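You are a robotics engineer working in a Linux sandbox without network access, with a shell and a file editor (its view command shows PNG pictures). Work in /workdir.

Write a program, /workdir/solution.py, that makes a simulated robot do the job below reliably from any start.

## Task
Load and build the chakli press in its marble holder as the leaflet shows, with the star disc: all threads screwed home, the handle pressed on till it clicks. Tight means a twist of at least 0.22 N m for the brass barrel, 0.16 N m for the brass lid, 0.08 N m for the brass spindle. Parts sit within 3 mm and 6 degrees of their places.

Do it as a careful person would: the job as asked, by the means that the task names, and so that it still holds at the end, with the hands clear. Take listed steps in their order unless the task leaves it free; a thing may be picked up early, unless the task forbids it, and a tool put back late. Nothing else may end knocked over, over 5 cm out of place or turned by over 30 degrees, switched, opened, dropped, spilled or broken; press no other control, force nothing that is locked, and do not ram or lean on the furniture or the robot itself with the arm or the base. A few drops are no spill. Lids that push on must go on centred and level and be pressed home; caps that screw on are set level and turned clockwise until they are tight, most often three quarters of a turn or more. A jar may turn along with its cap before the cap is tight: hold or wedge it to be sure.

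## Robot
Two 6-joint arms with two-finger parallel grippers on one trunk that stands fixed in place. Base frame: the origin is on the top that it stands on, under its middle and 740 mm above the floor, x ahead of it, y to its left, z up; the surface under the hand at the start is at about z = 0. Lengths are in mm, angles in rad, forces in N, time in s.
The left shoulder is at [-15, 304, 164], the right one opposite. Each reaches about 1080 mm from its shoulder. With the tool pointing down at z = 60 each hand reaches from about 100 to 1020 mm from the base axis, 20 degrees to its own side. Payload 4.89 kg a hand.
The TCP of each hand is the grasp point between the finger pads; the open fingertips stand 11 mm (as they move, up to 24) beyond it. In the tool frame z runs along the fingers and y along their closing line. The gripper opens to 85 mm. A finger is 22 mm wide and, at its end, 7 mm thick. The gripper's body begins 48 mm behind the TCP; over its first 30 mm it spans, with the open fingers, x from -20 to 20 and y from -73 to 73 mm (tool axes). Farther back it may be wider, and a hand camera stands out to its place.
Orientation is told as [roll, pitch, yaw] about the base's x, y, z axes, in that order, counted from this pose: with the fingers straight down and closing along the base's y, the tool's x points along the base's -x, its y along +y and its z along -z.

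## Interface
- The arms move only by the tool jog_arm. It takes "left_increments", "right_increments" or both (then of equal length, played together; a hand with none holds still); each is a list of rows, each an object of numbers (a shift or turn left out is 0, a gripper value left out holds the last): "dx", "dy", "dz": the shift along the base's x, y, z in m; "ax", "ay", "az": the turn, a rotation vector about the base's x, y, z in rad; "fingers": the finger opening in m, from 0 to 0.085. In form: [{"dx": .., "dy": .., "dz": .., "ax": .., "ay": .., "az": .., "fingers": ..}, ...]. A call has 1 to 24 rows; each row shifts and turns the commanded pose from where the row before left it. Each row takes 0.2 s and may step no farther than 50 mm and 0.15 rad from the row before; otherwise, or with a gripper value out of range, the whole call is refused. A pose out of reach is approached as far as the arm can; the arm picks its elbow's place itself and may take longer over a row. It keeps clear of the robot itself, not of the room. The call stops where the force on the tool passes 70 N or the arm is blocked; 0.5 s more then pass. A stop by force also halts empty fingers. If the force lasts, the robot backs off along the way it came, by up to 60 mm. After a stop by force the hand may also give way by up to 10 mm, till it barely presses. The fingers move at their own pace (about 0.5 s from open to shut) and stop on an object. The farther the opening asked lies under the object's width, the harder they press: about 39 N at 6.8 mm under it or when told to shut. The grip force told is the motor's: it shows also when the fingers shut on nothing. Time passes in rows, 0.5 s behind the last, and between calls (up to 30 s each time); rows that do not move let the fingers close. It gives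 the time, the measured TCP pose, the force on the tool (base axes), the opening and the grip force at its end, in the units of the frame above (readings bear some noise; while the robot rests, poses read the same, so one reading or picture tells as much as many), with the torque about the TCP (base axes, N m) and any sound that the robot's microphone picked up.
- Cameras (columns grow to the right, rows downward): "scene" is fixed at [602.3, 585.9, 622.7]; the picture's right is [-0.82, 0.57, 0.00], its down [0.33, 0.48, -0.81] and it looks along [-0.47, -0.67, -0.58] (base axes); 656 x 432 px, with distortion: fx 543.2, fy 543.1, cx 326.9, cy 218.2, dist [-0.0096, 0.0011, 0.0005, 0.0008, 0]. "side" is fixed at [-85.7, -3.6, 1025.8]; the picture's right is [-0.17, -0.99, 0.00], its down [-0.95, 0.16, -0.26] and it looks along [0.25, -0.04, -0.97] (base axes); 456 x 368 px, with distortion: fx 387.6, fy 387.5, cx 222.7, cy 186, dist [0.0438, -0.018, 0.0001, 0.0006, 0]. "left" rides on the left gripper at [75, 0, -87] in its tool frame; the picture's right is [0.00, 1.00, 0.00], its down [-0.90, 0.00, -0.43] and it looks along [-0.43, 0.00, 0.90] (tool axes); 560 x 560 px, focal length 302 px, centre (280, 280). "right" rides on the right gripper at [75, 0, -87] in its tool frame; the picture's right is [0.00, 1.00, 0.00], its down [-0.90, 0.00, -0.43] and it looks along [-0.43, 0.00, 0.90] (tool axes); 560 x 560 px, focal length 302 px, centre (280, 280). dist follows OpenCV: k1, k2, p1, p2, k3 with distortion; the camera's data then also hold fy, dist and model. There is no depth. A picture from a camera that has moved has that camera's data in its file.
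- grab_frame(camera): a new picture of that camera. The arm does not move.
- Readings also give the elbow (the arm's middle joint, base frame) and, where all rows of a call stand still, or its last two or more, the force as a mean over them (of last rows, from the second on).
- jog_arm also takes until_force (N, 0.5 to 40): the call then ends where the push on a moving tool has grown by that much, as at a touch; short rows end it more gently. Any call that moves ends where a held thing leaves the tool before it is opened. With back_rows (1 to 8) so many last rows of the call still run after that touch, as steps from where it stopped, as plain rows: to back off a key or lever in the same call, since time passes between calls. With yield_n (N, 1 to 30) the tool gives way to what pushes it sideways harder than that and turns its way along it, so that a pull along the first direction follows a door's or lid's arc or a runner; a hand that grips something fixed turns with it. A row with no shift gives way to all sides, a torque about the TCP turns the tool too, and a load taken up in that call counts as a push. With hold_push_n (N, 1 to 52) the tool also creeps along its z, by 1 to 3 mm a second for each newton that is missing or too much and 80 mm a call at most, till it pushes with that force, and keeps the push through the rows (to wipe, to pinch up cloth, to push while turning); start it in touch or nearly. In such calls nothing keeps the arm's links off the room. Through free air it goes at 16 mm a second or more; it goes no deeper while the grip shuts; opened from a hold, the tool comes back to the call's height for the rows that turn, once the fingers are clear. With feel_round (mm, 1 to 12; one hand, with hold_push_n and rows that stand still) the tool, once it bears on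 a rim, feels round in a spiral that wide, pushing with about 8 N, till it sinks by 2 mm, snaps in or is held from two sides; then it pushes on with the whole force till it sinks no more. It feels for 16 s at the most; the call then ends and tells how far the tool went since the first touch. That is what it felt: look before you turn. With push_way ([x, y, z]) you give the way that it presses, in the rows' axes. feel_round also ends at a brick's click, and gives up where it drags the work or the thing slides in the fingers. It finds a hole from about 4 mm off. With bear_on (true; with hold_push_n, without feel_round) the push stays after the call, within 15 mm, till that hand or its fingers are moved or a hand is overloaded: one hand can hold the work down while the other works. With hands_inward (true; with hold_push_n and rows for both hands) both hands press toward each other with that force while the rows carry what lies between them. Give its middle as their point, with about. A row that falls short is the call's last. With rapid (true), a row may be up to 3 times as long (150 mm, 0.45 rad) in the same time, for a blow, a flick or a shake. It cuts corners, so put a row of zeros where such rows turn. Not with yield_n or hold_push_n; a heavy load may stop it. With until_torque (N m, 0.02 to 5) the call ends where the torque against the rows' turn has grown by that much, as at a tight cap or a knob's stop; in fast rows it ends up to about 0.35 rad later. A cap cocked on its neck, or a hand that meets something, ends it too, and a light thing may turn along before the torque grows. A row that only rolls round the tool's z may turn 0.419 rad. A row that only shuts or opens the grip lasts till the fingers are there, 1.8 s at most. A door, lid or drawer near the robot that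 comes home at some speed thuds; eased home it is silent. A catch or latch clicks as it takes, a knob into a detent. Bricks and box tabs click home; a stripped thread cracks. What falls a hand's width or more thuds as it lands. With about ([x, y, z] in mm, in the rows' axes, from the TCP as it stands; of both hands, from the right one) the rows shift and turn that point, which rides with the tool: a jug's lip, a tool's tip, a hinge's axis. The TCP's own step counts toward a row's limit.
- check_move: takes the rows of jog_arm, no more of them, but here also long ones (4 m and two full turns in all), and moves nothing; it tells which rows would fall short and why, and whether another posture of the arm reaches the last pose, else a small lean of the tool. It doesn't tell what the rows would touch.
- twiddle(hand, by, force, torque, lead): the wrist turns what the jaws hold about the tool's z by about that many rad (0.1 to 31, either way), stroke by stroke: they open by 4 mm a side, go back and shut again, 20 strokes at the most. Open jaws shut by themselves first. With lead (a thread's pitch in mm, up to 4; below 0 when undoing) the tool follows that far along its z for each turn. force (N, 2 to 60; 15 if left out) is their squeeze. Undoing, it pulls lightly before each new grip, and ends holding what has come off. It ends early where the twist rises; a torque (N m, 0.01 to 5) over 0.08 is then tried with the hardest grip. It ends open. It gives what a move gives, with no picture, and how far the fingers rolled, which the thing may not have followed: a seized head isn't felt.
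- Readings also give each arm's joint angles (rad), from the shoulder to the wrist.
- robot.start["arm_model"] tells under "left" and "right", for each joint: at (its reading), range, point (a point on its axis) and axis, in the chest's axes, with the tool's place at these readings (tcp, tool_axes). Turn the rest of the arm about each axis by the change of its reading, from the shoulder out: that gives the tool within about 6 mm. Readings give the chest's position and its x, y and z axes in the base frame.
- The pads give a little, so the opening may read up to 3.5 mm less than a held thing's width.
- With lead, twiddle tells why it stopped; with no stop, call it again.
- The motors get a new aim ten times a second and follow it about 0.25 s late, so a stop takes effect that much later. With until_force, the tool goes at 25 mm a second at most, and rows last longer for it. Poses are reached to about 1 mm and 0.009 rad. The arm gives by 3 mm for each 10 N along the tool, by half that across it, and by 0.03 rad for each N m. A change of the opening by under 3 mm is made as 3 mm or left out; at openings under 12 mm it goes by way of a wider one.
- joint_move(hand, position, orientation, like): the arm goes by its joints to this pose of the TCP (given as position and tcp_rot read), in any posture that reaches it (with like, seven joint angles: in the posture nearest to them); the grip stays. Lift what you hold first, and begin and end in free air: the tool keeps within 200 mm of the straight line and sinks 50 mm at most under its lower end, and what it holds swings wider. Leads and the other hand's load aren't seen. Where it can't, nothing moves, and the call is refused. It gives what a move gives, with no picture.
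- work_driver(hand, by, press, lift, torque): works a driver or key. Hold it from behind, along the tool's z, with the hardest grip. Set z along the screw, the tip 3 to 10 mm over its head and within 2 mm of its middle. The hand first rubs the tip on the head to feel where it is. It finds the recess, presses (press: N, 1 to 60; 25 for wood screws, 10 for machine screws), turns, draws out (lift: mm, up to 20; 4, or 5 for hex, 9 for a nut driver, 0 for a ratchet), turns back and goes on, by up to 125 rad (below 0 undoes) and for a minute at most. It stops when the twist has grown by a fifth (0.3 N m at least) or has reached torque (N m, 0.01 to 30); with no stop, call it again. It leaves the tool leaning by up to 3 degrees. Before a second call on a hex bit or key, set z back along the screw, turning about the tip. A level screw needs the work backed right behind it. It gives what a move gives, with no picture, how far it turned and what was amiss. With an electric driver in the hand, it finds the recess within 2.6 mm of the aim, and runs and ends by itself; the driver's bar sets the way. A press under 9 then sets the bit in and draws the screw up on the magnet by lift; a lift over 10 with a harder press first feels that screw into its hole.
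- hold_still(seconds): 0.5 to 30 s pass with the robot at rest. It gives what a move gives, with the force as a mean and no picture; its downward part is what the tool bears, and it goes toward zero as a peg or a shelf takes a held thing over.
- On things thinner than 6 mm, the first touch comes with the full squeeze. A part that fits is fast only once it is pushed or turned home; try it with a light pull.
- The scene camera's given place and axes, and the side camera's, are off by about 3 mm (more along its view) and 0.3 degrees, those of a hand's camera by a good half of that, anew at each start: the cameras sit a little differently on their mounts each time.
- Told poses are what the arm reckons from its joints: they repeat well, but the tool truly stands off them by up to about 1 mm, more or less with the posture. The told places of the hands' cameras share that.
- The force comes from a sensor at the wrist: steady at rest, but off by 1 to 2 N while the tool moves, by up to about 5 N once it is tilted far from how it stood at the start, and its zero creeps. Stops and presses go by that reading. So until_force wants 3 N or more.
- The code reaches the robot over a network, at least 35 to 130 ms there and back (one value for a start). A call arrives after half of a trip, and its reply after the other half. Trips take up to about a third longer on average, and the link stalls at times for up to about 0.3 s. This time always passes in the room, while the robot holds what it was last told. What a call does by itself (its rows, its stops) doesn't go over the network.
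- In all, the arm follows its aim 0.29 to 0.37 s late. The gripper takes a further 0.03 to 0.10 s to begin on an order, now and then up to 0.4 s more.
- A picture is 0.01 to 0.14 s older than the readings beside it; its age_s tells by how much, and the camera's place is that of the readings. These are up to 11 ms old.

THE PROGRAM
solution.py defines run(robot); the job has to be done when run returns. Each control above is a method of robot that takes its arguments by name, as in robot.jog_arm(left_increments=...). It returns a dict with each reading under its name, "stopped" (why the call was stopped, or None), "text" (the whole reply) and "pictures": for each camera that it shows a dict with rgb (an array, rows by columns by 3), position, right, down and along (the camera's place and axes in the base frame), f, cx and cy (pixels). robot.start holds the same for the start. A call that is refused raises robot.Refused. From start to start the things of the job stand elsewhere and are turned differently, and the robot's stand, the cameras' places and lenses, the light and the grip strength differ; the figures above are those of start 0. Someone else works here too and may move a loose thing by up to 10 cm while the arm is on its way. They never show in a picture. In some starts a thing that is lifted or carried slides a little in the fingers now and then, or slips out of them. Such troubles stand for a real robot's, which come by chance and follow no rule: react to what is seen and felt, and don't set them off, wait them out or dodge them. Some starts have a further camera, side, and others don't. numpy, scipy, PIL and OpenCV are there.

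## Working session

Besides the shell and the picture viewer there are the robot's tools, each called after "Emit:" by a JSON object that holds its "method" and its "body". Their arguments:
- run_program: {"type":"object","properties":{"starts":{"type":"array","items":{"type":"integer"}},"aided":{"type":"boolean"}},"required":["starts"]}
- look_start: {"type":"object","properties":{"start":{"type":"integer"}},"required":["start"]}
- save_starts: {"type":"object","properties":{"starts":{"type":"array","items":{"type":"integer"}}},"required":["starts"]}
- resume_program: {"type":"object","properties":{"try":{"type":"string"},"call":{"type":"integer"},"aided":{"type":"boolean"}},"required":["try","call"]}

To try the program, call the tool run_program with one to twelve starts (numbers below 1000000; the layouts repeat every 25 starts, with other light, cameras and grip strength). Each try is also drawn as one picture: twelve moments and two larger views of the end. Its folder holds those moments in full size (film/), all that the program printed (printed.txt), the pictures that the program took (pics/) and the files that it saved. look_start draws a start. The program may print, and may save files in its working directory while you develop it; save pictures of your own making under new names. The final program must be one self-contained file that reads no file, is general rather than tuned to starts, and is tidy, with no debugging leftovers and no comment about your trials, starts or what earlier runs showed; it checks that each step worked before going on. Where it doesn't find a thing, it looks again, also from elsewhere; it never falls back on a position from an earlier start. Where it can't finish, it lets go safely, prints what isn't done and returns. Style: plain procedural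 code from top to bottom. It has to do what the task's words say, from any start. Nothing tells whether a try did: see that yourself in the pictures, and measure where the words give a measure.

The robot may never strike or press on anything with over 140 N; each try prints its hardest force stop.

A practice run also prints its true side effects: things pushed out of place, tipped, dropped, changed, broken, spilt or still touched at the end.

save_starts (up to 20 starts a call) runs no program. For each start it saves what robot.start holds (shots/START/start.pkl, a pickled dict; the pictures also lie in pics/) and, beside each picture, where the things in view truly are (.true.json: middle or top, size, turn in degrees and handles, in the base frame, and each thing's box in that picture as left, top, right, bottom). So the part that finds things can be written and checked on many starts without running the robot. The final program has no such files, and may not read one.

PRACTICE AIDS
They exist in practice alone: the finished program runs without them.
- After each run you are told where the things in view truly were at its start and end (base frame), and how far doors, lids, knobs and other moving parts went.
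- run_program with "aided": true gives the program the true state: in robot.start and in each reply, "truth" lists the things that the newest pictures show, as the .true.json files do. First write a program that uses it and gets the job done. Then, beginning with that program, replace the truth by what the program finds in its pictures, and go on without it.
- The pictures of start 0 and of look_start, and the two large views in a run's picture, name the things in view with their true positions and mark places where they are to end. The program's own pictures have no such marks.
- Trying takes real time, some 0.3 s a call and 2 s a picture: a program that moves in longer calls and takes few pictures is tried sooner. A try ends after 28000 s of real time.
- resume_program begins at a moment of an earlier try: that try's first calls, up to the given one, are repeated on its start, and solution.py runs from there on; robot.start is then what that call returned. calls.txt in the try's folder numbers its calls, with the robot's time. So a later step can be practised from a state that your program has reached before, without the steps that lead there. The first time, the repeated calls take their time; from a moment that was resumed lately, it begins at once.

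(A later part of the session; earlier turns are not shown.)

Emit:
{"method": "run_program", "body": {"starts": [65,66,67,68,69,70,71,72,73,74,75,76], "aided": true}}

```text
start 65: the program ran to its end; ended at 706 s after 446 calls; force stops 0; side effects: none; picture: runs/040_start65/film.png
truly, at the start (base frame, mm): marble holder middle [183.0, 6.0, 11.0], turned -96.0 degrees; brass ring middle [245.0, 268.0, 13.0], turned -89.0 degrees; star disc middle [137.0, 224.0, 15.0], turned -89.0 degrees; chilled dough log middle [256.0, -171.0, 32.0], turned -91.0 degrees; brass piston middle [179.0, -170.0, 16.0], turned -91.0 degrees; brass barrel middle [246.0, 181.0, 47.0], turned -89.0 degrees; brass lid middle [175.0, -260.0, 16.0], turned -91.0 degrees; brass spindle middle [255.0, -264.0, 45.0], turned -91.0 degrees; wooden handle middle [100.0, -217.0, 13.0], turned -91.0 degrees; press leaflet middle [482.0, 23.0, 133.0], turned -92.0 degrees; spindle tray middle [180.0, -218.0, 13.0], turned -91.0 degrees
truly, at the end (base frame, mm): marble holder middle [184.0, 6.0, 11.0], turned -96.0 degrees; brass ring middle [184.0, 6.0, 23.0], turned -98.0 degrees; star disc middle [185.0, 6.0, 18.0], turned -92.0 degrees; chilled dough log middle [186.0, 6.0, 47.0], turned -91.0 degrees; brass piston middle [185.0, 6.0, 87.0], turned -91.0 degrees; brass barrel middle [184.0, 6.0, 61.0], turned -102.0 degrees; brass lid middle [184.0, 6.0, 106.0], turned -93.0 degrees; brass spindle middle [184.0, 6.0, 145.0], turned -91.0 degrees; wooden handle middle [184.0, 6.0, 183.0], turned -96.0 degrees; ribbon disc middle [113.0, 169.0, 15.0], turned -89.0 degrees; press leaflet middle [482.0, 23.0, 133.0], turned -92.0 degrees; disc tray middle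 [184.0, 225.0, 7.0], turned -89.0 degrees; spindle tray middle [180.0, -218.0, 13.0], turned -91.0 degrees; sev disc middle [111.0, 279.0, 15.0], turned -89.0 degrees
The press is loaded and built.

start 66: the program ran to its end; ended at 727 s after 462 calls; force stops 0; side effects: none; picture: runs/040_start66/film.png
truly, at the start (base frame, mm): marble holder middle [151.0, -13.0, 11.0], turned -72.0 degrees; brass ring middle [181.0, 266.0, 13.0], turned -88.0 degrees; star disc middle [74.0, 221.0, 15.0], turned -88.0 degrees; chilled dough log middle [209.0, -179.0, 32.0], turned -95.0 degrees; brass piston middle [133.0, -172.0, 16.0], turned -95.0 degrees; brass barrel middle [184.0, 179.0, 47.0], turned -88.0 degrees; brass lid middle [122.0, -262.0, 16.0], turned -95.0 degrees; brass spindle middle [202.0, -271.0, 45.0], turned -95.0 degrees; wooden handle middle [51.0, -214.0, 13.0], turned -95.0 degrees; press leaflet middle [433.0, 8.0, 133.0], turned -90.0 degrees
truly, at the end (base frame, mm): marble holder middle [151.0, -13.0, 11.0], turned -72.0 degrees; brass ring middle [152.0, -13.0, 23.0], turned -73.0 degrees; star disc middle [152.0, -13.0, 18.0], turned -89.0 degrees; chilled dough log middle [152.0, -13.0, 47.0], turned -95.0 degrees; brass piston middle [152.0, -13.0, 87.0], turned -96.0 degrees; brass barrel middle [152.0, -13.0, 61.0], turned -100.0 degrees; brass lid middle [152.0, -13.0, 106.0], turned -137.0 degrees; brass spindle middle [152.0, -13.0, 145.0], turned -93.0 degrees; wooden handle middle [152.0, -13.0, 183.0], turned -72.0 degrees; ribbon disc middle [51.0, 165.0, 15.0], turned -88.0 degrees; press leaflet middle [433.0, 8.0, 133.0], turned -90.0 degrees; spindle tray middle [131.0, -220.0, 13.0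], turned -95.0 degrees; disc tray middle [121.0, 222.0, 7.0], turned -88.0 degrees; sev disc middle [47.0, 275.0, 15.0], turned -88.0 degrees
The press is loaded and built.

start 67: the program ran to its end; ended at 663 s after 446 calls; force stops 0; side effects: none; picture: runs/040_start67/film.png
truly, at the start (base frame, mm): marble holder middle [169.0, 6.0, 11.0], turned -84.0 degrees; brass ring middle [237.0, 263.0, 13.0], turned -95.0 degrees; star disc middle [124.0, 231.0, 15.0], turned -95.0 degrees; chilled dough log middle [261.0, -200.0, 32.0], turned -96.0 degrees; brass piston middle [184.0, -192.0, 16.0], turned -96.0 degrees; brass barrel middle [229.0, 177.0, 47.0], turned -95.0 degrees; brass lid middle [171.0, -281.0, 16.0], turned -96.0 degrees; brass spindle middle [250.0, -293.0, 45.0], turned -96.0 degrees; wooden handle middle [101.0, -231.0, 13.0], turned -96.0 degrees; press leaflet middle [484.0, 4.0, 133.0], turned -87.0 degrees; spindle tray middle [181.0, -240.0, 13.0], turned -96.0 degrees
truly, at the end (base frame, mm): marble holder middle [168.0, 6.0, 11.0], turned -85.0 degrees; brass ring middle [168.0, 6.0, 23.0], turned -87.0 degrees; star disc middle [169.0, 6.0, 18.0], turned -99.0 degrees; chilled dough log middle [167.0, 5.0, 47.0], turned -102.0 degrees; brass piston middle [167.0, 5.0, 87.0], turned -100.0 degrees; brass barrel middle [168.0, 6.0, 61.0], turned -108.0 degrees; brass lid middle [168.0, 6.0, 106.0], turned -114.0 degrees; brass spindle middle [168.0, 6.0, 145.0], turned -97.0 degrees; wooden handle middle [168.0, 6.0, 183.0], turned -84.0 degrees; ribbon disc middle [95.0, 178.0, 15.0], turned -95.0 degrees; disc tray middle [171.0, 227.0, 7.0], turned -95.0 degrees; press leaflet middle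 [484.0, 4.0, 133.0], turned -87.0 degrees; spindle tray middle [181.0, -240.0, 13.0], turned -96.0 degrees; sev disc middle [104.0, 288.0, 15.0], turned -95.0 degrees
The press is loaded and built.

start 68: the program ran to its end; ended at 664 s after 445 calls; force stops 0; side effects: none; picture: runs/040_start68/film.png
truly, at the start (base frame, mm): marble holder middle [182.0, -21.0, 11.0], turned -72.0 degrees; brass ring middle [244.0, 263.0, 13.0], turned -96.0 degrees; star disc middle [132.0, 232.0, 15.0], turned -96.0 degrees; chilled dough log middle [260.0, -189.0, 32.0], turned -88.0 degrees; brass piston middle [183.0, -192.0, 16.0], turned -88.0 degrees; brass barrel middle [236.0, 177.0, 47.0], turned -96.0 degrees; brass lid middle [183.0, -282.0, 16.0], turned -88.0 degrees; brass spindle middle [263.0, -282.0, 45.0], turned -88.0 degrees; wooden handle middle [107.0, -242.0, 13.0], turned -88.0 degrees; press leaflet middle [480.0, 0.0, 133.0], turned -86.0 degrees; spindle tray middle [187.0, -240.0, 13.0], turned -88.0 degrees
truly, at the end (base frame, mm): marble holder middle [183.0, -22.0, 11.0], turned -72.0 degrees; brass ring middle [183.0, -22.0, 23.0], turned -74.0 degrees; star disc middle [182.0, -22.0, 18.0], turned -99.0 degrees; chilled dough log middle [182.0, -22.0, 47.0], turned -88.0 degrees; brass piston middle [183.0, -22.0, 87.0], turned -82.0 degrees; brass barrel middle [183.0, -22.0, 61.0], turned -108.0 degrees; brass lid middle [183.0, -22.0, 106.0], turned -90.0 degrees; brass spindle middle [183.0, -22.0, 145.0], turned -88.0 degrees; wooden handle middle [183.0, -22.0, 183.0], turned -71.0 degrees; ribbon disc middle [101.0, 180.0, 15.0], turned -96.0 degrees; press leaflet middle [480.0, 0.0, 133.0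], turned -86.0 degrees; spindle tray middle [187.0, -240.0, 13.0], turned -88.0 degrees; disc tray middle [178.0, 228.0, 7.0], turned -96.0 degrees; sev disc middle [112.0, 289.0, 15.0], turned -96.0 degrees
The press is loaded and built.

start 69: the program ran to its end; ended at 662 s after 440 calls; force stops 0; side effects: none; picture: runs/040_start69/film.png
truly, at the start (base frame, mm): marble holder middle [200.0, -11.0, 11.0], turned -129.0 degrees; brass ring middle [242.0, 270.0, 13.0], turned -88.0 degrees; star disc middle [135.0, 224.0, 15.0], turned -88.0 degrees; chilled dough log middle [259.0, -188.0, 32.0], turned -94.0 degrees; brass piston middle [182.0, -183.0, 16.0], turned -94.0 degrees; brass barrel middle [246.0, 183.0, 47.0], turned -88.0 degrees; brass lid middle [174.0, -273.0, 16.0], turned -94.0 degrees; brass spindle middle [253.0, -281.0, 45.0], turned -94.0 degrees; wooden handle middle [101.0, -226.0, 13.0], turned -94.0 degrees; press leaflet middle [463.0, -4.0, 133.0], turned -91.0 degrees; spindle tray middle [181.0, -231.0, 13.0], turned -94.0 degrees
truly, at the end (base frame, mm): marble holder middle [199.0, -11.0, 11.0], turned -129.0 degrees; brass ring middle [200.0, -12.0, 23.0], turned -70.0 degrees; star disc middle [199.0, -12.0, 18.0], turned -92.0 degrees; chilled dough log middle [199.0, -12.0, 47.0], turned -94.0 degrees; brass piston middle [200.0, -11.0, 87.0], turned -96.0 degrees; brass barrel middle [200.0, -12.0, 61.0], turned -100.0 degrees; brass lid middle [200.0, -12.0, 106.0], turned -96.0 degrees; brass spindle middle [200.0, -12.0, 145.0], turned -92.0 degrees; wooden handle middle [200.0, -12.0, 183.0], turned -68.0 degrees; press leaflet middle [463.0, -4.0, 133.0], turned -91.0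 degrees; ribbon disc middle [112.0, 168.0, 15.0], turned -88.0 degrees; spindle tray middle [181.0, -231.0, 13.0], turned -94.0 degrees; disc tray middle [182.0, 226.0, 7.0], turned -88.0 degrees; sev disc middle [108.0, 278.0, 15.0], turned -88.0 degrees
The press is loaded and built.

start 70: the program ran to its end; ended at 690 s after 444 calls; force stops 0; side effects: none; picture: runs/040_start70/film.png
truly, at the start (base frame, mm): marble holder middle [172.0, 21.0, 11.0], turned -109.0 degrees; brass ring middle [225.0, 263.0, 13.0], turned -90.0 degrees; star disc middle [116.0, 220.0, 15.0], turned -90.0 degrees; chilled dough log middle [267.0, -184.0, 32.0], turned -89.0 degrees; brass piston middle [190.0, -185.0, 16.0], turned -89.0 degrees; brass barrel middle [225.0, 176.0, 47.0], turned -90.0 degrees; brass lid middle [188.0, -275.0, 16.0], turned -89.0 degrees; brass spindle middle [268.0, -277.0, 45.0], turned -89.0 degrees; wooden handle middle [112.0, -234.0, 13.0], turned -89.0 degrees; press leaflet middle [474.0, 1.0, 133.0], turned -84.0 degrees; spindle tray middle [192.0, -233.0, 13.0], turned -89.0 degrees
truly, at the end (base frame, mm): marble holder middle [172.0, 20.0, 11.0], turned -109.0 degrees; brass ring middle [172.0, 20.0, 23.0], turned -111.0 degrees; star disc middle [172.0, 20.0, 18.0], turned -92.0 degrees; chilled dough log middle [172.0, 20.0, 47.0], turned -90.0 degrees; brass piston middle [172.0, 20.0, 87.0], turned -90.0 degrees; brass barrel middle [172.0, 20.0, 61.0], turned -102.0 degrees; brass lid middle [172.0, 20.0, 106.0], turned -87.0 degrees; brass spindle middle [172.0, 20.0, 145.0], turned -84.0 degrees; wooden handle middle [172.0, 20.0, 183.0], turned -113.0 degrees; ribbon disc middle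 [91.0, 165.0, 15.0], turned -90.0 degrees; disc tray middle [163.0, 220.0, 7.0], turned -90.0 degrees; press leaflet middle [474.0, 1.0, 133.0], turned -84.0 degrees; sev disc middle [91.0, 275.0, 15.0], turned -90.0 degrees; spindle tray middle [192.0, -233.0, 13.0], turned -89.0 degrees
The press is loaded and built.

start 71: the program ran to its end; ended at 684 s after 454 calls; force stops 0; side effects: none; picture: runs/040_start71/film.png
truly, at the start (base frame, mm): marble holder middle [151.0, -4.0, 11.0], turned -112.0 degrees; brass ring middle [186.0, 275.0, 13.0], turned -87.0 degrees; star disc middle [80.0, 226.0, 15.0], turned -87.0 degrees; chilled dough log middle [218.0, -202.0, 32.0], turned -103.0 degrees; brass piston middle [143.0, -185.0, 16.0], turned -103.0 degrees; brass barrel middle [192.0, 188.0, 47.0], turned -87.0 degrees; brass lid middle [120.0, -272.0, 16.0], turned -103.0 degrees; brass spindle middle [197.0, -293.0, 45.0], turned -103.0 degrees; wooden handle middle [56.0, -214.0, 13.0], turned -103.0 degrees; press leaflet middle [420.0, 27.0, 133.0], turned -88.0 degrees; spindle tray middle [134.0, -232.0, 13.0], turned -103.0 degrees
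truly, at the end (base frame, mm): marble holder middle [151.0, -4.0, 11.0], turned -112.0 degrees; brass ring middle [151.0, -4.0, 23.0], turned -115.0 degrees; star disc middle [152.0, -4.0, 18.0], turned -90.0 degrees; chilled dough log middle [150.0, -4.0, 47.0], turned -99.0 degrees; brass piston middle [150.0, -4.0, 87.0], turned -101.0 degrees; brass barrel middle [151.0, -4.0, 61.0], turned -99.0 degrees; brass lid middle [151.0, -4.0, 106.0], turned -126.0 degrees; brass spindle middle [151.0, -4.0, 145.0], turned -104.0 degrees; wooden handle middle [151.0, -4.0, 183.0], turned -112.0 degrees; press leaflet middle [420.0, 27.0, 133.0], turned -88.0 degrees; ribbon disc middle [59.0, 170.0, 15.0], turned -87.0 degrees; spindle tray middle [134.0, -232.0, 13.0], turned -103.0 degrees; disc tray middle [127.0, 229.0, 7.0], turned -87.0 degrees; sev disc middle [52.0, 279.0, 15.0], turned -87.0 degrees
The press is loaded and built.

start 72: the program ran to its end; ended at 717 s after 463 calls; force stops 0; side effects: none; picture: runs/040_start72/film.png
truly, at the start (base frame, mm): marble holder middle [147.0, 28.0, 11.0], turned -107.0 degrees; brass ring middle [180.0, 269.0, 13.0], turned -90.0 degrees; star disc middle [71.0, 227.0, 15.0], turned -90.0 degrees; chilled dough log middle [218.0, -184.0, 32.0], turned -98.0 degrees; brass piston middle [142.0, -173.0, 16.0], turned -98.0 degrees; brass barrel middle [180.0, 182.0, 47.0], turned -90.0 degrees; brass lid middle [126.0, -261.0, 16.0], turned -98.0 degrees; brass spindle middle [204.0, -276.0, 45.0], turned -98.0 degrees; wooden handle middle [57.0, -209.0, 13.0], turned -98.0 degrees; press leaflet middle [424.0, -17.0, 133.0], turned -86.0 degrees; spindle tray middle [137.0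, -220.0, 13.0], turned -98.0 degrees; disc tray middle [118.0, 227.0, 7.0], turned -90.0 degrees
truly, at the end (base frame, mm): marble holder middle [146.0, 27.0, 11.0], turned -107.0 degrees; brass ring middle [147.0, 27.0, 23.0], turned -109.0 degrees; star disc middle [147.0, 26.0, 18.0], turned -92.0 degrees; chilled dough log middle [146.0, 26.0, 47.0], turned -102.0 degrees; brass piston middle [146.0, 27.0, 87.0], turned -101.0 degrees; brass barrel middle [147.0, 27.0, 61.0], turned -102.0 degrees; brass lid middle [147.0, 27.0, 106.0], turned -140.0 degrees; brass spindle middle [147.0, 27.0, 145.0], turned -99.0 degrees; wooden handle middle [147.0, 27.0, 183.0], turned -107.0 degrees; ribbon disc middle [46.0, 172.0, 15.0], turned -90.0 degrees; press leaflet middle [424.0, -17.0, 133.0], turned -86.0 degrees; disc tray middle [118.0, 227.0, 7.0], turned -90.0 degrees; spindle tray middle [137.0, -221.0, 13.0], turned -98.0 degrees; sev disc middle [46.0, 282.0, 15.0], turned -90.0 degrees
The press is loaded and built.

start 73: the program ran to its end; ended at 697 s after 475 calls; force stops 0; side effects: none; picture: runs/040_start73/film.png
truly, at the start (base frame, mm): marble holder middle [152.0, 13.0, 11.0], turned -65.0 degrees; brass ring middle [180.0, 269.0, 13.0], turned -90.0 degrees; star disc middle [71.0, 227.0, 15.0], turned -90.0 degrees; chilled dough log middle [219.0, -185.0, 32.0], turned -90.0 degrees; brass piston middle [142.0, -185.0, 16.0], turned -90.0 degrees; brass barrel middle [180.0, 182.0, 47.0], turned -90.0 degrees; brass lid middle [139.0, -275.0, 16.0], turned -90.0 degrees; brass spindle middle [219.0, -278.0, 45.0], turned -90.0 degrees; wooden handle middle [64.0, -233.0, 13.0], turned -90.0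 degrees; press leaflet middle [411.0, 2.0, 133.0], turned -88.0 degrees
truly, at the end (base frame, mm): marble holder middle [153.0, 13.0, 11.0], turned -66.0 degrees; brass ring middle [153.0, 13.0, 23.0], turned -67.0 degrees; star disc middle [152.0, 13.0, 18.0], turned -90.0 degrees; chilled dough log middle [154.0, 12.0, 47.0], turned -89.0 degrees; brass piston middle [154.0, 13.0, 87.0], turned -89.0 degrees; brass barrel middle [153.0, 13.0, 61.0], turned -102.0 degrees; brass lid middle [153.0, 13.0, 106.0], turned -91.0 degrees; brass spindle middle [153.0, 13.0, 145.0], turned -89.0 degrees; wooden handle middle [153.0, 13.0, 183.0], turned -65.0 degrees; press leaflet middle [411.0, 2.0, 133.0], turned -88.0 degrees; ribbon disc middle [46.0, 172.0, 15.0], turned -90.0 degrees; disc tray middle [118.0, 227.0, 7.0], turned -90.0 degrees; spindle tray middle [144.0, -233.0, 13.0], turned -90.0 degrees; sev disc middle [46.0, 282.0, 15.0], turned -90.0 degrees
The press is loaded and built.

start 74: the program ran to its end; ended at 682 s after 439 calls; force stops 0; side effects: none; picture: runs/040_start74/film.png
truly, at the start (base frame, mm): marble holder middle [178.0, 7.0, 11.0], turned -104.0 degrees; brass ring middle [221.0, 272.0, 13.0], turned -91.0 degrees; star disc middle [111.0, 231.0, 15.0], turned -91.0 degrees; chilled dough log middle [250.0, -195.0, 32.0], turned -93.0 degrees; brass piston middle [173.0, -191.0, 16.0], turned -93.0 degrees; brass barrel middle [220.0, 185.0, 47.0], turned -91.0 degrees; brass lid middle [166.0, -281.0, 16.0], turned -93.0 degrees; brass spindle middle [245.0, -288.0, 45.0], turned -93.0 degrees; wooden handle middle [93.0, -235.0, 13.0], turned -93.0 degrees; press leaflet middle [458.0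, 16.0, 133.0], turned -87.0 degrees; spindle tray middle [173.0, -239.0, 13.0], turned -93.0 degrees
truly, at the end (base frame, mm): marble holder middle [178.0, 8.0, 11.0], turned -105.0 degrees; brass ring middle [178.0, 8.0, 23.0], turned -107.0 degrees; star disc middle [179.0, 7.0, 18.0], turned -93.0 degrees; chilled dough log middle [179.0, 7.0, 47.0], turned -94.0 degrees; brass piston middle [178.0, 8.0, 87.0], turned -94.0 degrees; brass barrel middle [178.0, 8.0, 61.0], turned -103.0 degrees; brass lid middle [178.0, 8.0, 106.0], turned -135.0 degrees; brass spindle middle [178.0, 8.0, 145.0], turned -93.0 degrees; wooden handle middle [178.0, 8.0, 183.0], turned -104.0 degrees; ribbon disc middle [85.0, 176.0, 15.0], turned -91.0 degrees; press leaflet middle [458.0, 16.0, 133.0], turned -87.0 degrees; disc tray middle [158.0, 231.0, 7.0], turned -91.0 degrees; spindle tray middle [173.0, -239.0, 13.0], turned -93.0 degrees; sev disc middle [87.0, 286.0, 15.0], turned -91.0 degrees
The press is loaded and built.

start 75: the program ran to its end; ended at 678 s after 446 calls; force stops 0; side effects: none; picture: runs/040_start75/film.png
truly, at the start (base frame, mm): marble holder middle [182.0, 2.0, 11.0], turned -83.0 degrees; brass ring middle [239.0, 269.0, 13.0], turned -90.0 degrees; star disc middle [130.0, 227.0, 15.0], turned -90.0 degrees; chilled dough log middle [248.0, -195.0, 32.0], turned -92.0 degrees; brass piston middle [171.0, -192.0, 16.0], turned -92.0 degrees; brass barrel middle [239.0, 182.0, 47.0], turned -90.0 degrees; brass lid middle [164.0, -282.0, 16.0], turned -92.0 degrees; brass spindle middle [244.0, -288.0, 45.0], turned -92.0 degrees; wooden handle middle [91.0, -237.0, 13.0], turned -92.0 degrees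; press leaflet middle [483.0, -21.0, 133.0], turned -96.0 degrees; spindle tray middle [171.0, -240.0, 13.0], turned -92.0 degrees
truly, at the end (base frame, mm): marble holder middle [182.0, 3.0, 11.0], turned -83.0 degrees; brass ring middle [182.0, 3.0, 23.0], turned -85.0 degrees; star disc middle [182.0, 2.0, 18.0], turned -93.0 degrees; chilled dough log middle [181.0, 2.0, 47.0], turned -93.0 degrees; brass piston middle [182.0, 2.0, 87.0], turned -91.0 degrees; brass barrel middle [182.0, 3.0, 61.0], turned -102.0 degrees; brass lid middle [182.0, 3.0, 106.0], turned -94.0 degrees; brass spindle middle [182.0, 3.0, 145.0], turned -92.0 degrees; wooden handle middle [182.0, 3.0, 183.0], turned -83.0 degrees; ribbon disc middle [105.0, 172.0, 15.0], turned -90.0 degrees; press leaflet middle [483.0, -21.0, 133.0], turned -96.0 degrees; disc tray middle [177.0, 227.0, 7.0], turned -90.0 degrees; spindle tray middle [171.0, -240.0, 13.0], turned -92.0 degrees; sev disc middle [105.0, 282.0, 15.0], turned -90.0 degrees
The press is loaded and built.

start 76: the program ran to its end; ended at 676 s after 451 calls; force stops 0; side effects: none; picture: runs/040_start76/film.png
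truly, at the start (base frame, mm): marble holder middle [189.0, -9.0, 11.0], turned -58.0 degrees; brass ring middle [241.0, 273.0, 13.0], turned -88.0 degrees; star disc middle [133.0, 227.0, 15.0], turned -88.0 degrees; chilled dough log middle [260.0, -174.0, 32.0], turned -92.0 degrees; brass piston middle [183.0, -171.0, 16.0], turned -92.0 degrees; brass barrel middle [244.0, 186.0, 47.0], turned -88.0 degrees; brass lid middle [176.0, -261.0, 16.0], turned -92.0 degrees; brass spindle middle [256.0, -267.0, 45.0], turned -92.0 degrees; wooden handle middle [103.0, -216.0, 13.0], turned -92.0 degrees; press leaflet middle [455.0, 19.0, 133.0], turned -94.0 degrees; spindle tray middle [183.0, -219.0, 13.0], turned -92.0 degrees
truly, at the end (base frame, mm): marble holder middle [187.0, -12.0, 11.0], turned -59.0 degrees; brass ring middle [187.0, -12.0, 23.0], turned -121.0 degrees; star disc middle [188.0, -12.0, 18.0], turned -90.0 degrees; chilled dough log middle [187.0, -12.0, 47.0], turned -97.0 degrees; brass piston middle [187.0, -11.0, 87.0], turned -96.0 degrees; brass barrel middle [187.0, -12.0, 61.0], turned -101.0 degrees; brass lid middle [187.0, -12.0, 106.0], turned -94.0 degrees; brass spindle middle [187.0, -12.0, 145.0], turned -93.0 degrees; wooden handle middle [187.0, -12.0, 183.0], turned -119.0 degrees; press leaflet middle [455.0, 19.0, 133.0], turned -94.0 degrees; ribbon disc middle [111.0, 171.0, 15.0], turned -88.0 degrees; spindle tray middle [183.0, -219.0, 13.0], turned -92.0 degrees; disc tray middle [180.0, 229.0, 7.0], turned -88.0 degrees; sev disc middle [106.0, 281.0, 15.0], turned -88.0 degrees
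The press is loaded and built.
```

```bash
cd /workdir && ls && cat build.sh lg.sh && wc -l src/*.py
```

```text
bench.py
bench2.py
body.py
build.sh
drop.py
dv.py
e1.py
e2.py
e3.py
e4.py
e5.py
ed.py
elb.py
fix.pkl
lg.sh
lib0.py
ls_truth.py
mk.sh
mont.py
pics
rec.sh
res.py
runs
sh.sh
shots
solution.py
src
src_bak1
src_bak2
src_bak3
start0
t1.py
t10.py
t2.py
t3.py
t4.py
t5.py
t6.py
t7.py
t8.py
t9.py
tb.py
v
var0.py
var1.py
vds.py
vis0.py
x.py
#!/bin/bash
cd /workdir/src
if [ "$1" = final ]; then cat a_head.py b_move.py c_see.py d_job.py > ../solution.py; else cat a_head.py b_move.py c_see.py d_job.py z_dev.py > ../solution.py; fi
python3 -m pyflakes ../solution.py 2>/dev/null; python3 -c "import ast;ast.parse(open('../solution.py').read())"
#!/bin/bash
# brief of a run's logs
for d in /workdir/runs/$1_start*; do echo "--- $(basename $d): $(grep -E 'tightened' $d/log.txt | awk '{printf $6" "}') $(tail -1 $d/printed.txt | cut -c1-70) $(tail -1 $d/log.txt) feel:$(grep -c 'jog 8 {}' $d/log.txt)"; grep -E "MOVED|FAILED|thud|crack|left the tool|follow_slide False|set_in False|start_thread False|take \w+ None|aim None|calibrate False|Traceback|Error|PRESS|NOTE" $d/log.txt | sed -E 's/ r\[[^]]*\] F\[[^]]*\] T\[[^]]*\]//; s/the commanded.*//; s/array//g; s/ +/ /g' | cut -c1-170 | head -${2:-8}; done
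   66 src/a_head.py
  194 src/b_move.py
  217 src/c_see.py
  540 src/d_job.py
   93 src/z_dev.py
 1110 total
```

```bash
cd /workdir && cat src/a_head.py src/b_move.py
```

```text
"""Loads and builds the chakli press in its marble holder.

Each part is found with a hand camera by fitting its outline, taken from above, set in place under a force guard
and then checked by touch. A part that has fallen over is first stood up where it came from.
Lengths are in mm, angles in rad, forces in N and twists in N m. A pose is [x, y, z, roll, pitch, yaw].
"""
from itertools import product

import cv2
import numpy as np
from scipy.ndimage import gaussian_filter1d, map_coordinates
from scipy.optimize import least_squares
from scipy.spatial.transform import Rotation


def drum(*circles, corners=48):
    """Corners of a convex upright body, given by its circles as (radius, height)."""
    a = np.arange(corners) * 2 * np.pi / corners
    return np.vstack([np.column_stack([r * np.cos(a), r * np.sin(a), np.full(corners, z)]) for r, z in circles])


def handle_arm(way):
    """Corners of one wooden arm of the handle."""
    return drum((6.4, 10), (9.0, 46), (5, 50), corners=16)[:, [2, 0, 1]] * [way, 1, 1] + [0, 0, 9]


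# shape: convex bodies, measured from the middle of the foot. crest: radius and height of a circle that shows from
# above, a hole if the radius is below 0. foot: height where it waits. period: turn after which it looks the same.
# grip: height of the TCP over the foot. lying: where along its axis it can be gripped if it has fallen over.
# gape, squeeze, width: finger openings before, asked for and in the grip.
# rim, seat, home: height of the foot where it would catch on an edge, where it is let down to, and where it ends.
# pitch, tight, twist: the thread's lead, the twist that counts as tight, and the twist aimed at.
PARTS = {
    "holder": dict(shape=[drum((70.4, 0), (70.4, 22), corners=120)], crest=(70, 22), foot=0, edge=("pale", 0.012)),
    "socket": dict(shape=[drum((31.5, 22), corners=6)], edge=("dark", 0.03)),
    "ring": dict(shape=[drum((31, 6), (31.1, 18), corners=6)], crest=(-18.1, 1.5), foot=4, period=np.pi / 3,
                 height=18, grip=30, gape=68, squeeze=0, width=54, rim=22, seat=14, home=14),
    "disc": dict(shape=[drum((22.3, 0), (22.3, 2))], crest=(22, 2), foot=14,
                 height=2, grip=18.5, gape=58, squeeze=38, width=44, rim=32, seat=36, home=17),
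    "barrel": dict(shape=[drum((22, 0), (22.3, 85))], crest=(22.3, 85), foot=4, lying=(56, 41, 26),
                   height=85, grip=76, gape=62, squeeze=0, width=44.5, rim=32, seat=25, home=19,
                   pitch=2.0, tight=0.22, twist=0.36),
    "dough": dict(shape=[drum((17, 0), (19.2, 3), (19.4, 53), (17, 56))], crest=(19.3, 53), foot=4, lying=(31,),
                  height=56, grip=64, gape=56, squeeze=35.5, width=35.5, rim=104, seat=63.5, home=19),
    "piston": dict(shape=[drum((19.6, 0), (19.6, 10)), drum((7.5, 10), (7.5, 24))], crest=(19.3, 10), foot=4,
                   height=24, grip=38, gape=36, squeeze=0, width=16, rim=104, seat=91, home=75),
    "lid": dict(shape=[drum((26.5, 0), (26.5, 12)), drum((9.5, 12), (9.5, 24))], crest=(26, 12), foot=4,
                height=24, grip=23, gape=67, squeeze=0, width=53, rim=104, seat=100, home=94,
                pitch=2.0, tight=0.16, twist=0.29),
    "spindle": dict(shape=[drum((5.7, 0), (5.7, 59)), drum((12.5, 59), (12.5, 70.5)), drum((4, 70.5), (4, 82))],
                    crest=(12.5, 70.5), foot=4, lying=(65,),
                    height=82, grip=76, gape=38, squeeze=0, width=25.5, rim=118, seat=114, home=104,
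                    pitch=2.5, tight=0.08, twist=0.17),
    "handle": dict(shape=[drum((10.8, 0), (10.8, 18)), handle_arm(1), handle_arm(-1)], crest=(11, 18), foot=4,
                   period=np.pi, height=18, grip=28, gape=38, squeeze=0, width=22, rim=186, seat=175, home=174),
}
WORK = {"right": ["ring", "disc", "barrel"], "left": ["dough", "piston", "lid", "spindle", "handle"]}
SIDE = {"right": 1, "left": -1}      # each hand works across, at the tray on this side of the holder
USUAL = {"right": np.pi / 2, "left": -np.pi / 2}    # its usual yaw
STROKE = {"right": (3.7, -1.7), "left": (1.5, -3.9)}    # the yaws between which it screws
LENS = np.array([-75.0, 0.0, 87.0])  # the hand camera's place, in the axes of a hand that points down
UP = np.array([0.0, 0.0, 1.0])

now = {}                             # the newest readings and what has been measured so far


# ---------------------------------------------------------------- moving

def turn_of(angles):
    return Rotation.from_euler("xyz", angles).as_matrix()


def about_z(angle):
    return turn_of([0, 0, angle])


def yaw_of(turn):
    return np.arctan2(turn[1, 0], turn[0, 0])


def wrap(angle, period):
    return (angle + period / 2) % period - period / 2


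def level(spot, height, yaw):
    """The pose with the fingers straight down over a spot."""
    return np.r_[spot[:2], height, 0, 0, yaw]


def at_height(pose, height):
    return np.r_[pose[:2], height, pose[3:]]


def tcp(hand):
    return np.array(now["read"][hand + "_position"], float)


def hand_axes(hand):
    """x away from the hand camera, y along the fingers' closing line, z up the fingers."""
    return turn_of(now["read"][hand + "_tcp_rot"])


def wrist_yaw(hand):
    """The tool's yaw, counted on past a half turn as the wrist is wound."""
    joints = now["read"][hand + "_joint angles"]
    wound = SIDE[hand] * (joints[0] - joints[6])
    return wound + wrap(now["read"][hand + "_tcp_rot"][2] - wound, 2 * np.pi)


def pose_of(hand):
    return np.r_[tcp(hand), now["read"][hand + "_tcp_rot"][:2], wrist_yaw(hand)]


def wrist_joints(hand, pose):
    """The middles of the arm's last three joints at a pose."""
    up = turn_of(pose[3:])[:, 2]
    last = pose[:3] + 242 * up
    x, y = last[:2] - [60, -420 * SIDE[hand]]
    across = about_z(np.arctan2(y, x) - SIDE[hand] * np.arccos(max(-134 / np.hypot(x, y), -1)))[:, 0]
    back = SIDE[hand] * np.cross(across, up)
    middle = last + 100 * back / np.linalg.norm(back)
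    return last, middle, middle + 127 * across


def opening(hand):
    return now["read"][hand + "_width"]


def holds(hand, name):
    return abs(opening(hand) - PARTS[name]["width"]) < 3


def push(hand):
    return now["read"][hand + "_ft_force"][2]


def twist(hand):
    return now["read"][hand + "_wrist_torque"][2]


def tip_length(width):
    """How far the fingertips stand beyond the TCP at this opening."""
    return np.interp(width, [0, 14, 26, 39, 44, 54, 70, 85], [24, 24.2, 23.7, 22.5, 21.8, 20.1, 15.8, 11])


def jog(robot, hand, rows, **options):
    """Plays any number of rows. Returns why they were stopped, or None."""
    for first in range(0, len(rows), 24):
        now["read"] = robot.jog_arm(**{hand + "_increments": rows[first:first + 24]}, **options)
        if now["read"]["stopped"]:
            break
    return now["read"]["stopped"]


def set_fingers(robot, hand, width):
    jog(robot, hand, [{"fingers": min(width, 85) / 1000}])


def grip_force(robot, hand):
    """The mean grip force once the fingers have come to rest; 0 if they have shut on nothing."""
    forces = []
    for _ in range(3):
        jog(robot, hand, [{}])
        forces.append(now["read"][hand + "_grip_force"])
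    return np.mean(forces) if opening(hand) > 3 else 0


def has_load(robot, hand):
    return grip_force(robot, hand) > 0.35


def rows_through(poses):
    turned = Rotation.from_euler("xyz", poses[:, 3:])
    steps = np.hstack([np.diff(poses[:, :3], axis=0) / 1000, (turned[1:] * turned[:-1].inv()).as_rotvec()])
    return [dict(zip(("dx", "dy", "dz", "ax", "ay", "az"), map(float, step))) for step in steps]


def move(robot, hand, goal, pace=45.0):
    """Goes to a pose in free air, starting and ending softly. True once the hand is there."""
    for _ in range(3):
        way = goal - pose_of(hand)
        count = int(np.pi / 2 * max(np.linalg.norm(way[:3]) / pace, abs(way[3:]).sum() / 0.145)) + 1
        done = (1 - np.cos(np.linspace(0, np.pi, count + 1))) / 2
        if jog(robot, hand, rows_through(pose_of(hand) + np.outer(done, way))):
            return False
        if np.linalg.norm(tcp(hand) - goal[:3]) < 2.5:
            return abs(pose_of(hand) - goal)[3:].max() < 0.04
    return False


def trim(robot, hand, miss):
    """Takes out a small miss in x and y, in whole steps of the arm's finest move."""
    x, y = np.rint(np.clip(miss[:2], -10, 10) / 1.25) * 0.0012
    if x or y:
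        jog(robot, hand, [{"dx": x, "dy": y}])


def rise(robot, hand, height):
    """Goes straight up to at least this height."""
    for _ in range(3):
        gap = height - tcp(hand)[2]
        if gap > 3:
            count = int(gap / 25) + 2
            jog(robot, hand, [{"dz": gap / count / 1000}] * count)


def safe_height():
    """The height from which the fingers and their load clear everything on the table."""
    return max(now["top"], 90) + 45 if now["carry"] is None else now["carry"]


def route_to(hand, goal):
    """The poses that lead to a goal by way of the safe height."""
    poses = [at_height(pose_of(hand), safe_height())] if tcp(hand)[2] < safe_height() - 3 else []
    return poses + ([at_height(goal, safe_height())] if goal[2] < safe_height() - 5 else []) + [goal]


def travel(robot, hand, goal):
    rise(robot, hand, safe_height())
    return all(move(robot, hand, pose) for pose in route_to(hand, goal))


def in_reach(robot, hand, poses):
    """Whether the hand can go through these poses from where it is, with the right elbow clear of the wall."""
    if hand == "right" and min(pose[1] + 200 * turn_of(pose[3:])[1, 2] for pose in poses) < -55:
        return False
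    legs = [np.linspace(start, end, 4)[1:] for start, end in zip([pose_of(hand)] + poses, poses)]
    rows = rows_through(np.vstack([pose_of(hand)] + legs))
    return "every row is in reach" in robot.check_move(**{hand + "_increments": rows})["text"]


def roll_to(robot, hand, yaw):
    turn = yaw - wrist_yaw(hand)
    count = int(abs(turn) / 0.4) + 1
    jog(robot, hand, [{"az": turn / count}] * count)


def sink(robot, hand, height, force=4.0, step=1.0):
    """Goes straight down to this height. True if something is touched on the way."""
    free = push(hand)
    for _ in range(12):
        drop = min(tcp(hand)[2] - height, 24 * step)
        if drop < 0.5:
            break
        count = int(np.ceil(drop / step))
        if jog(robot, hand, [{"dz": -drop / count / 1000}] * count, until_force=force) or push(hand) - free > force:
            return True
    return False


def bring_camera_over(robot, hand, spot, height):
    """Brings the hand camera as nearly straight over a spot as the arm allows."""
    rise(robot, hand, safe_height())
    for share in (1, 0.65, 0.3, 0, -0.5):
        goal = level(spot[:2] - share * (about_z(USUAL[hand]) @ LENS)[:2], height, USUAL[hand])
        if in_reach(robot, hand, [at_height(goal, height + 25), goal]):
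            return travel(robot, hand, goal)
    return False
```

```bash
cd /workdir && cat src/c_see.py
```

```text
# ---------------------------------------------------------------- seeing

def camera(picture, fix):
    """A picture's camera, shifted and turned on its mount by the six numbers of fix."""
    axes = Rotation.from_matrix(np.column_stack([picture["right"], picture["down"], picture["along"]])).as_matrix()
    return dict(eye=np.array(picture["position"]) + axes @ fix[:3], axes=axes @ Rotation.from_rotvec(fix[3:]).as_matrix(),
                focal=picture["f"], middle=np.array([picture["cx"], picture["cy"]]) - 0.5)


def look(robot, hand):
    """A picture of the hand camera, as three shades: warm (brass, dough, wood), pale (marble on green) and dark."""
    picture = robot.grab_frame(camera=hand)["pictures"][hand]
    red, green, blue = cv2.split(cv2.GaussianBlur(np.asarray(picture["rgb"], np.float32), (0, 0), 0.6))
    warm = (red - blue) / (red + blue + 30)
    return dict(camera(picture, now["fix"][hand]), picture=picture, tcp=tcp(hand), hand=hand_axes(hand),
                opening=opening(hand), warm=0.45 * np.tanh((warm - np.median(warm[:380])) / 0.3),
                pale=(red - green) / (red + green + 30), dark=-np.log(red + green + blue + 30))


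def project(view, points):
    seen = (points - view["eye"]) @ view["axes"]
    return seen[..., :2] / np.maximum(seen[..., 2:], 1) * view["focal"] + view["middle"]


def shade_at(view, shade, pixels):
    return map_coordinates(view[shade], [pixels[..., 1], pixels[..., 0]], order=1, mode="nearest")


def in_sight(view, points):
    """Which points lie in the picture and not behind the gripper."""
    pixels = project(view, points)
    x, y, z = np.moveaxis((points - view["tcp"]) @ view["hand"] - LENS, -1, 0)
    ahead, aside, below = np.maximum([x, abs(y), -z], 1e-6)
    enters = np.maximum((-LENS[0] - 12) / ahead, (view["opening"] / 2 + 0.5) / aside)
    leaves = np.minimum((-LENS[0] + 20) / ahead, (LENS[2] + tip_length(view["opening"]) + 1) / below)
    framed = (pixels > 4).all(-1) & (pixels < view["middle"] * [1.98, 1.74]).all(-1)
    return framed & (enters > np.minimum(leaves, 1))


def outline(view, shape, place, turn, cover=()):
    """Points of a shape that lie on its outline in a view, and the outward directions there in the picture."""
    bodies = [body @ turn.T + place for body in shape] + list(cover)
    sides, points, normals = [], [], []
    for body in bodies:
        pixels = project(view, body)
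        order = cv2.convexHull(pixels.astype(np.float32), returnPoints=False)[:, 0]
        along = pixels[np.roll(order, -1)] - pixels[order]
        length = np.linalg.norm(along, axis=1) + 1e-9
        normal = along[:, ::-1] * [1, -1] / length[:, None]
        sides.append((normal, (normal * pixels[order]).sum(1)))
        passed = np.r_[0, np.cumsum(length)]
        marks = np.linspace(0, passed[-1], int(min(passed[-1] / 2, 400)) + 3)[1:-1]
        side = np.searchsorted(passed, marks) - 1
        share = ((marks - passed[side]) / length[side])[:, None]
        points.append(body[order][side] * (1 - share) + body[np.roll(order, -1)][side] * share)
        normals.append(normal[side])
    owner = np.concatenate([np.full(len(some), k) for k, some in enumerate(points)])
    points, normals = np.vstack(points), np.vstack(normals)
    pixels = project(view, points)
    keep = (owner < len(shape)) & in_sight(view, points)
    for k, (normal, offset) in enumerate(sides):
        keep &= (owner == k) | ((pixels @ normal.T - offset).max(1) > 1.5)
    return points[keep], normals[keep]


def hole_outline(view, radius, height, place, turn):
    """The same for the hole in the ring's floor, as far as it shows through the ring's mouth."""
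    rim = drum((radius, height), corners=90)
    eye = (view["eye"] - place) @ turn
    rim = rim[np.hypot(*(rim + (eye - rim) * 16.5 / (eye[2] - height))[:, :2].T) < radius + 3.5]
    points = rim @ turn.T + place
    normals = (project(view, points + np.cross(UP, rim) @ turn.T / 100) - project(view, points))[:, ::-1] * [1, -1]
    keep = in_sight(view, points)
    return points[keep], (normals / np.linalg.norm(normals, axis=1, keepdims=True))[keep]


def edges(view, name, place, turn, reach, cover=()):
    """For each outline point: the point, its direction, how many pixels out the picture's edge lies, and if one does."""
    points, normals = outline(view, PARTS[name]["shape"], place, turn, cover)
    if name == "ring":
        hole = hole_outline(view, *np.abs(PARTS[name]["crest"]), place, turn)
        points, normals = np.vstack([points, hole[0]]), np.vstack([normals, hole[1]])
    shade, least = PARTS[name].get("edge", ("warm", 0.035))
    steps = np.arange(-reach - 2, reach + 2.1, 0.5)
    profile = shade_at(view, shade, project(view, points)[:, None] + steps[:, None] * normals[:, None])
    fall = -2 * gaussian_filter1d(profile, 1.5, axis=1, order=1, mode="nearest")
    row = np.arange(len(points))
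    best = 2 + np.argmax((fall * np.exp(-0.5 * (steps / reach) ** 2))[:, 2:-2], axis=1)
    best += np.argmax([fall[row, best - 1], fall[row, best], fall[row, best + 1]], axis=0) - 1
    before, peak, after = fall[row, best - 1], fall[row, best], fall[row, best + 1]
    out = steps[best] + 0.5 * np.clip(0.5 * (before - after) / np.minimum(before - 2 * peak + after, -1e-9), -1, 1)
    return points, normals, out, peak > least


def fit(views, name, place, turn, slack, frame=np.eye(3), cover=(), reaches=(7, 4, 2, 2)):
    """Shifts and turns a part along the axes of frame, as freely as the six numbers of slack allow, till its outline
    meets the edges in the views, which may lie a little out or in all round.
    Returns its place, its turn and the share of the outline that is met."""
    stiffness = (np.r_[slack, 0.15] + 1e-9) ** -2
    moved, share = np.zeros(7), 0.0
    for reach in reaches:
        slopes, outs, total = [], [], 0
        for view in views:
            points, normals, out, found = edges(view, name, place, turn, reach, cover)
            if found.sum() < 12:
                return place, turn, 0.0
            points, normals = points[found], normals[found]
            ways = [np.broadcast_to(axis, points.shape) for axis in frame.T]
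            ways += [np.cross(axis, points - place) for axis in frame.T]
            pixels = project(view, points)
            slope = [((project(view, points + way / 1000) - pixels) * normals).sum(1) * 1000 for way in ways]
            slopes.append(np.column_stack(slope + [np.ones(len(points))]))
            outs.append(out[found] - moved[6])
            total += max(len(found), 40)
        slope, out, step = np.vstack(slopes), np.concatenate(outs), np.zeros(7)
        for _ in range(6):
            weight = 1 / (1 + ((out - slope @ step) * 3 / reach) ** 2)
            step = np.linalg.solve(slope.T * weight @ slope + np.diag(stiffness), slope.T * weight @ out - moved * stiffness)
        moved += step
        place, turn = place + frame @ step[:3], Rotation.from_rotvec(frame @ step[3:6]).as_matrix() @ turn
        misses = out - slope @ step + moved[6] - np.clip(moved[6], -0.7, 0.7)
        share = (1 / (1 + (misses / 1.3) ** 4)).sum() / total
    return place, turn, share


def likely_places(view, name, turns, inner, outer, height):
    """Where in the work area the view shows the part's colour at the inner marks and not at the outer ones,
    with the marks turned in any of the given ways and laid at this height. Returns (x and y, turn), best first."""
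    shade, least = ("pale", 0.035) if name == "holder" else ("warm", 0.12)
    x, y = np.meshgrid(np.arange(-140, 440, 2.0), np.arange(-460, 460, 2.0), indexing="ij")
    plane = np.dstack([x, y, np.full(x.shape, height)])
    flat = np.where(in_sight(view, plane), shade_at(view, shade, project(view, plane)), np.nan).astype(np.float32)
    votes = np.zeros((len(turns),) + x.shape, np.float32)
    for vote, turn in zip(votes, turns):
        for pair in zip(inner, outer):
            inside, outside = (np.roll(flat, np.rint(-(turn @ mark)[:2] / 2).astype(int), (0, 1)) for mark in pair)
            vote += inside - outside > least
        vote[:] = cv2.GaussianBlur(vote, (0, 0), 1.0)
    places = []
    while len(places) < 6 and votes.max() > 10:
        way, *cell = np.unravel_index(np.argmax(votes), votes.shape)
        spot = np.array([x[tuple(cell)], y[tuple(cell)]])
        places.append((spot, turns[way]))
        votes[:, np.hypot(x - spot[0], y - spot[1]) < 14] = 0
    return places


def standing_guesses(view, name):
    """Places and turns from which to fit a part that stands."""
    part = PARTS[name]
    radius, height = part["crest"]
    inner, outer = (drum((r, 0), corners=40) for r in (radius - 4, radius + 4.5))
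    spots = likely_places(view, name, [np.eye(3)], inner, outer, part["foot"] + height)
    return [(np.r_[spot, part["foot"]], about_z(yaw)) for spot, _ in spots for yaw in np.arange(0, part.get("period", 0.1), 0.4)]


def lying_guesses(view, name):
    """The same for a long part that lies on its side."""
    corners, half = np.vstack(PARTS[name]["shape"]), PARTS[name]["height"] / 2
    along = np.linspace(3 - half, half - 3, 16)
    radii = np.interp(along + half, corners[:, 2], np.hypot(corners[:, 0], corners[:, 1]))
    inner, outer = ([(0, way * (r + out), z) for r, z in zip(radii, along) for way in (1, -1)]
                    + [(0, y * radii[end], way * (half + out)) for way, end in ((-1, 0), (1, -1)) for y in (-0.5, -0.2, 0.2, 0.5)]
                    for out in (-3, 5))
    turns = [turn_of([0, np.pi / 2, yaw]) for yaw in np.arange(30) * np.pi / 15]
    height = radii.max() + 3
    return [(np.r_[spot, height] - half * turn[:, 2], turn) for spot, turn in likely_places(view, name, turns, inner, outer, height)]


def has_star(view, place, turn):
    """Whether the disc at this place has a wide hole in its middle and none farther out."""
    def metal(radii):
        return shade_at(view, "warm", project(view, drum(*[(r, 2) for r in radii], corners=72) @ turn.T + place))
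    brass, outer = np.median(metal([18, 19])), metal(range(11, 18))
    return (metal([1, 2, 3]) < 0.7 * brass).mean() > 0.75 and np.percentile(outer, 1.5) > 0.75 * brass


def end_for_end(name, place, turn):
    return place + PARTS[name]["height"] * turn[:, 2], turn * [1, -1, -1]


def band_strength(view, place, turn):
    """How clearly a lying barrel shows its two turned bands, 31 and 59 mm from the end that is taken for its foot."""
    eye = (view["eye"] - place) @ turn
    around, along = np.meshgrid(np.arctan2(eye[1], eye[0]) + np.linspace(-1, 1, 40), np.arange(20, 66, 0.25), indexing="ij")
    skin = np.dstack([22.3 * np.cos(around), 22.3 * np.sin(around), along]) @ turn.T + place
    lines = abs(gaussian_filter1d(shade_at(view, "dark", project(view, skin)), 2, axis=1, order=1)).mean(0)
    return sum(lines[abs(along[0] - band) < 2].max() for band in (30.8, 59.2))


def body_of(name, place, turn):
    return [body @ turn.T + place for body in PARTS[name]["shape"]]


def lowest_of(name, place, turn):
    return min(place[2], np.vstack(body_of(name, place, turn))[:, 2].min())


def sightings(view, name, cover=(), fallen=False):
    """Where a part may be in a view, as (place, turn, share of the outline met), best first."""
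    part = PARTS[name]
    slack = [20, 20, 8, 0, 0, 1 if "period" in part else 0]
    found = [fit([view], name, *guess, slack, cover=cover) for guess in standing_guesses(view, name)]
    if fallen and "lying" in part:
        found += [fit([view], name, *guess, [20, 20, 8, 0.05, 0.05, 0.3], cover=cover) for guess in lying_guesses(view, name)]
    found = [(place, turn, share) for place, turn, share in found if share > (0.4 if fallen else 0.55)
             and -20 < lowest_of(name, place, turn) < 45 and (name != "disc" or has_star(view, place, turn))]
    return sorted(found, key=lambda sighting: -sighting[2])


def socket_yaw(view, middle):
    """The direction of a corner of the holder's socket, which is darker than the marble round it."""
    fits = [fit([view], "socket", middle, about_z(yaw), [0.3, 0.3, 0, 0, 0, 0.3], reaches=(5, 3, 2, 2))
            for yaw in np.arange(8) * np.pi / 24]
    return yaw_of(max(fits, key=lambda found: found[2])[1])
```

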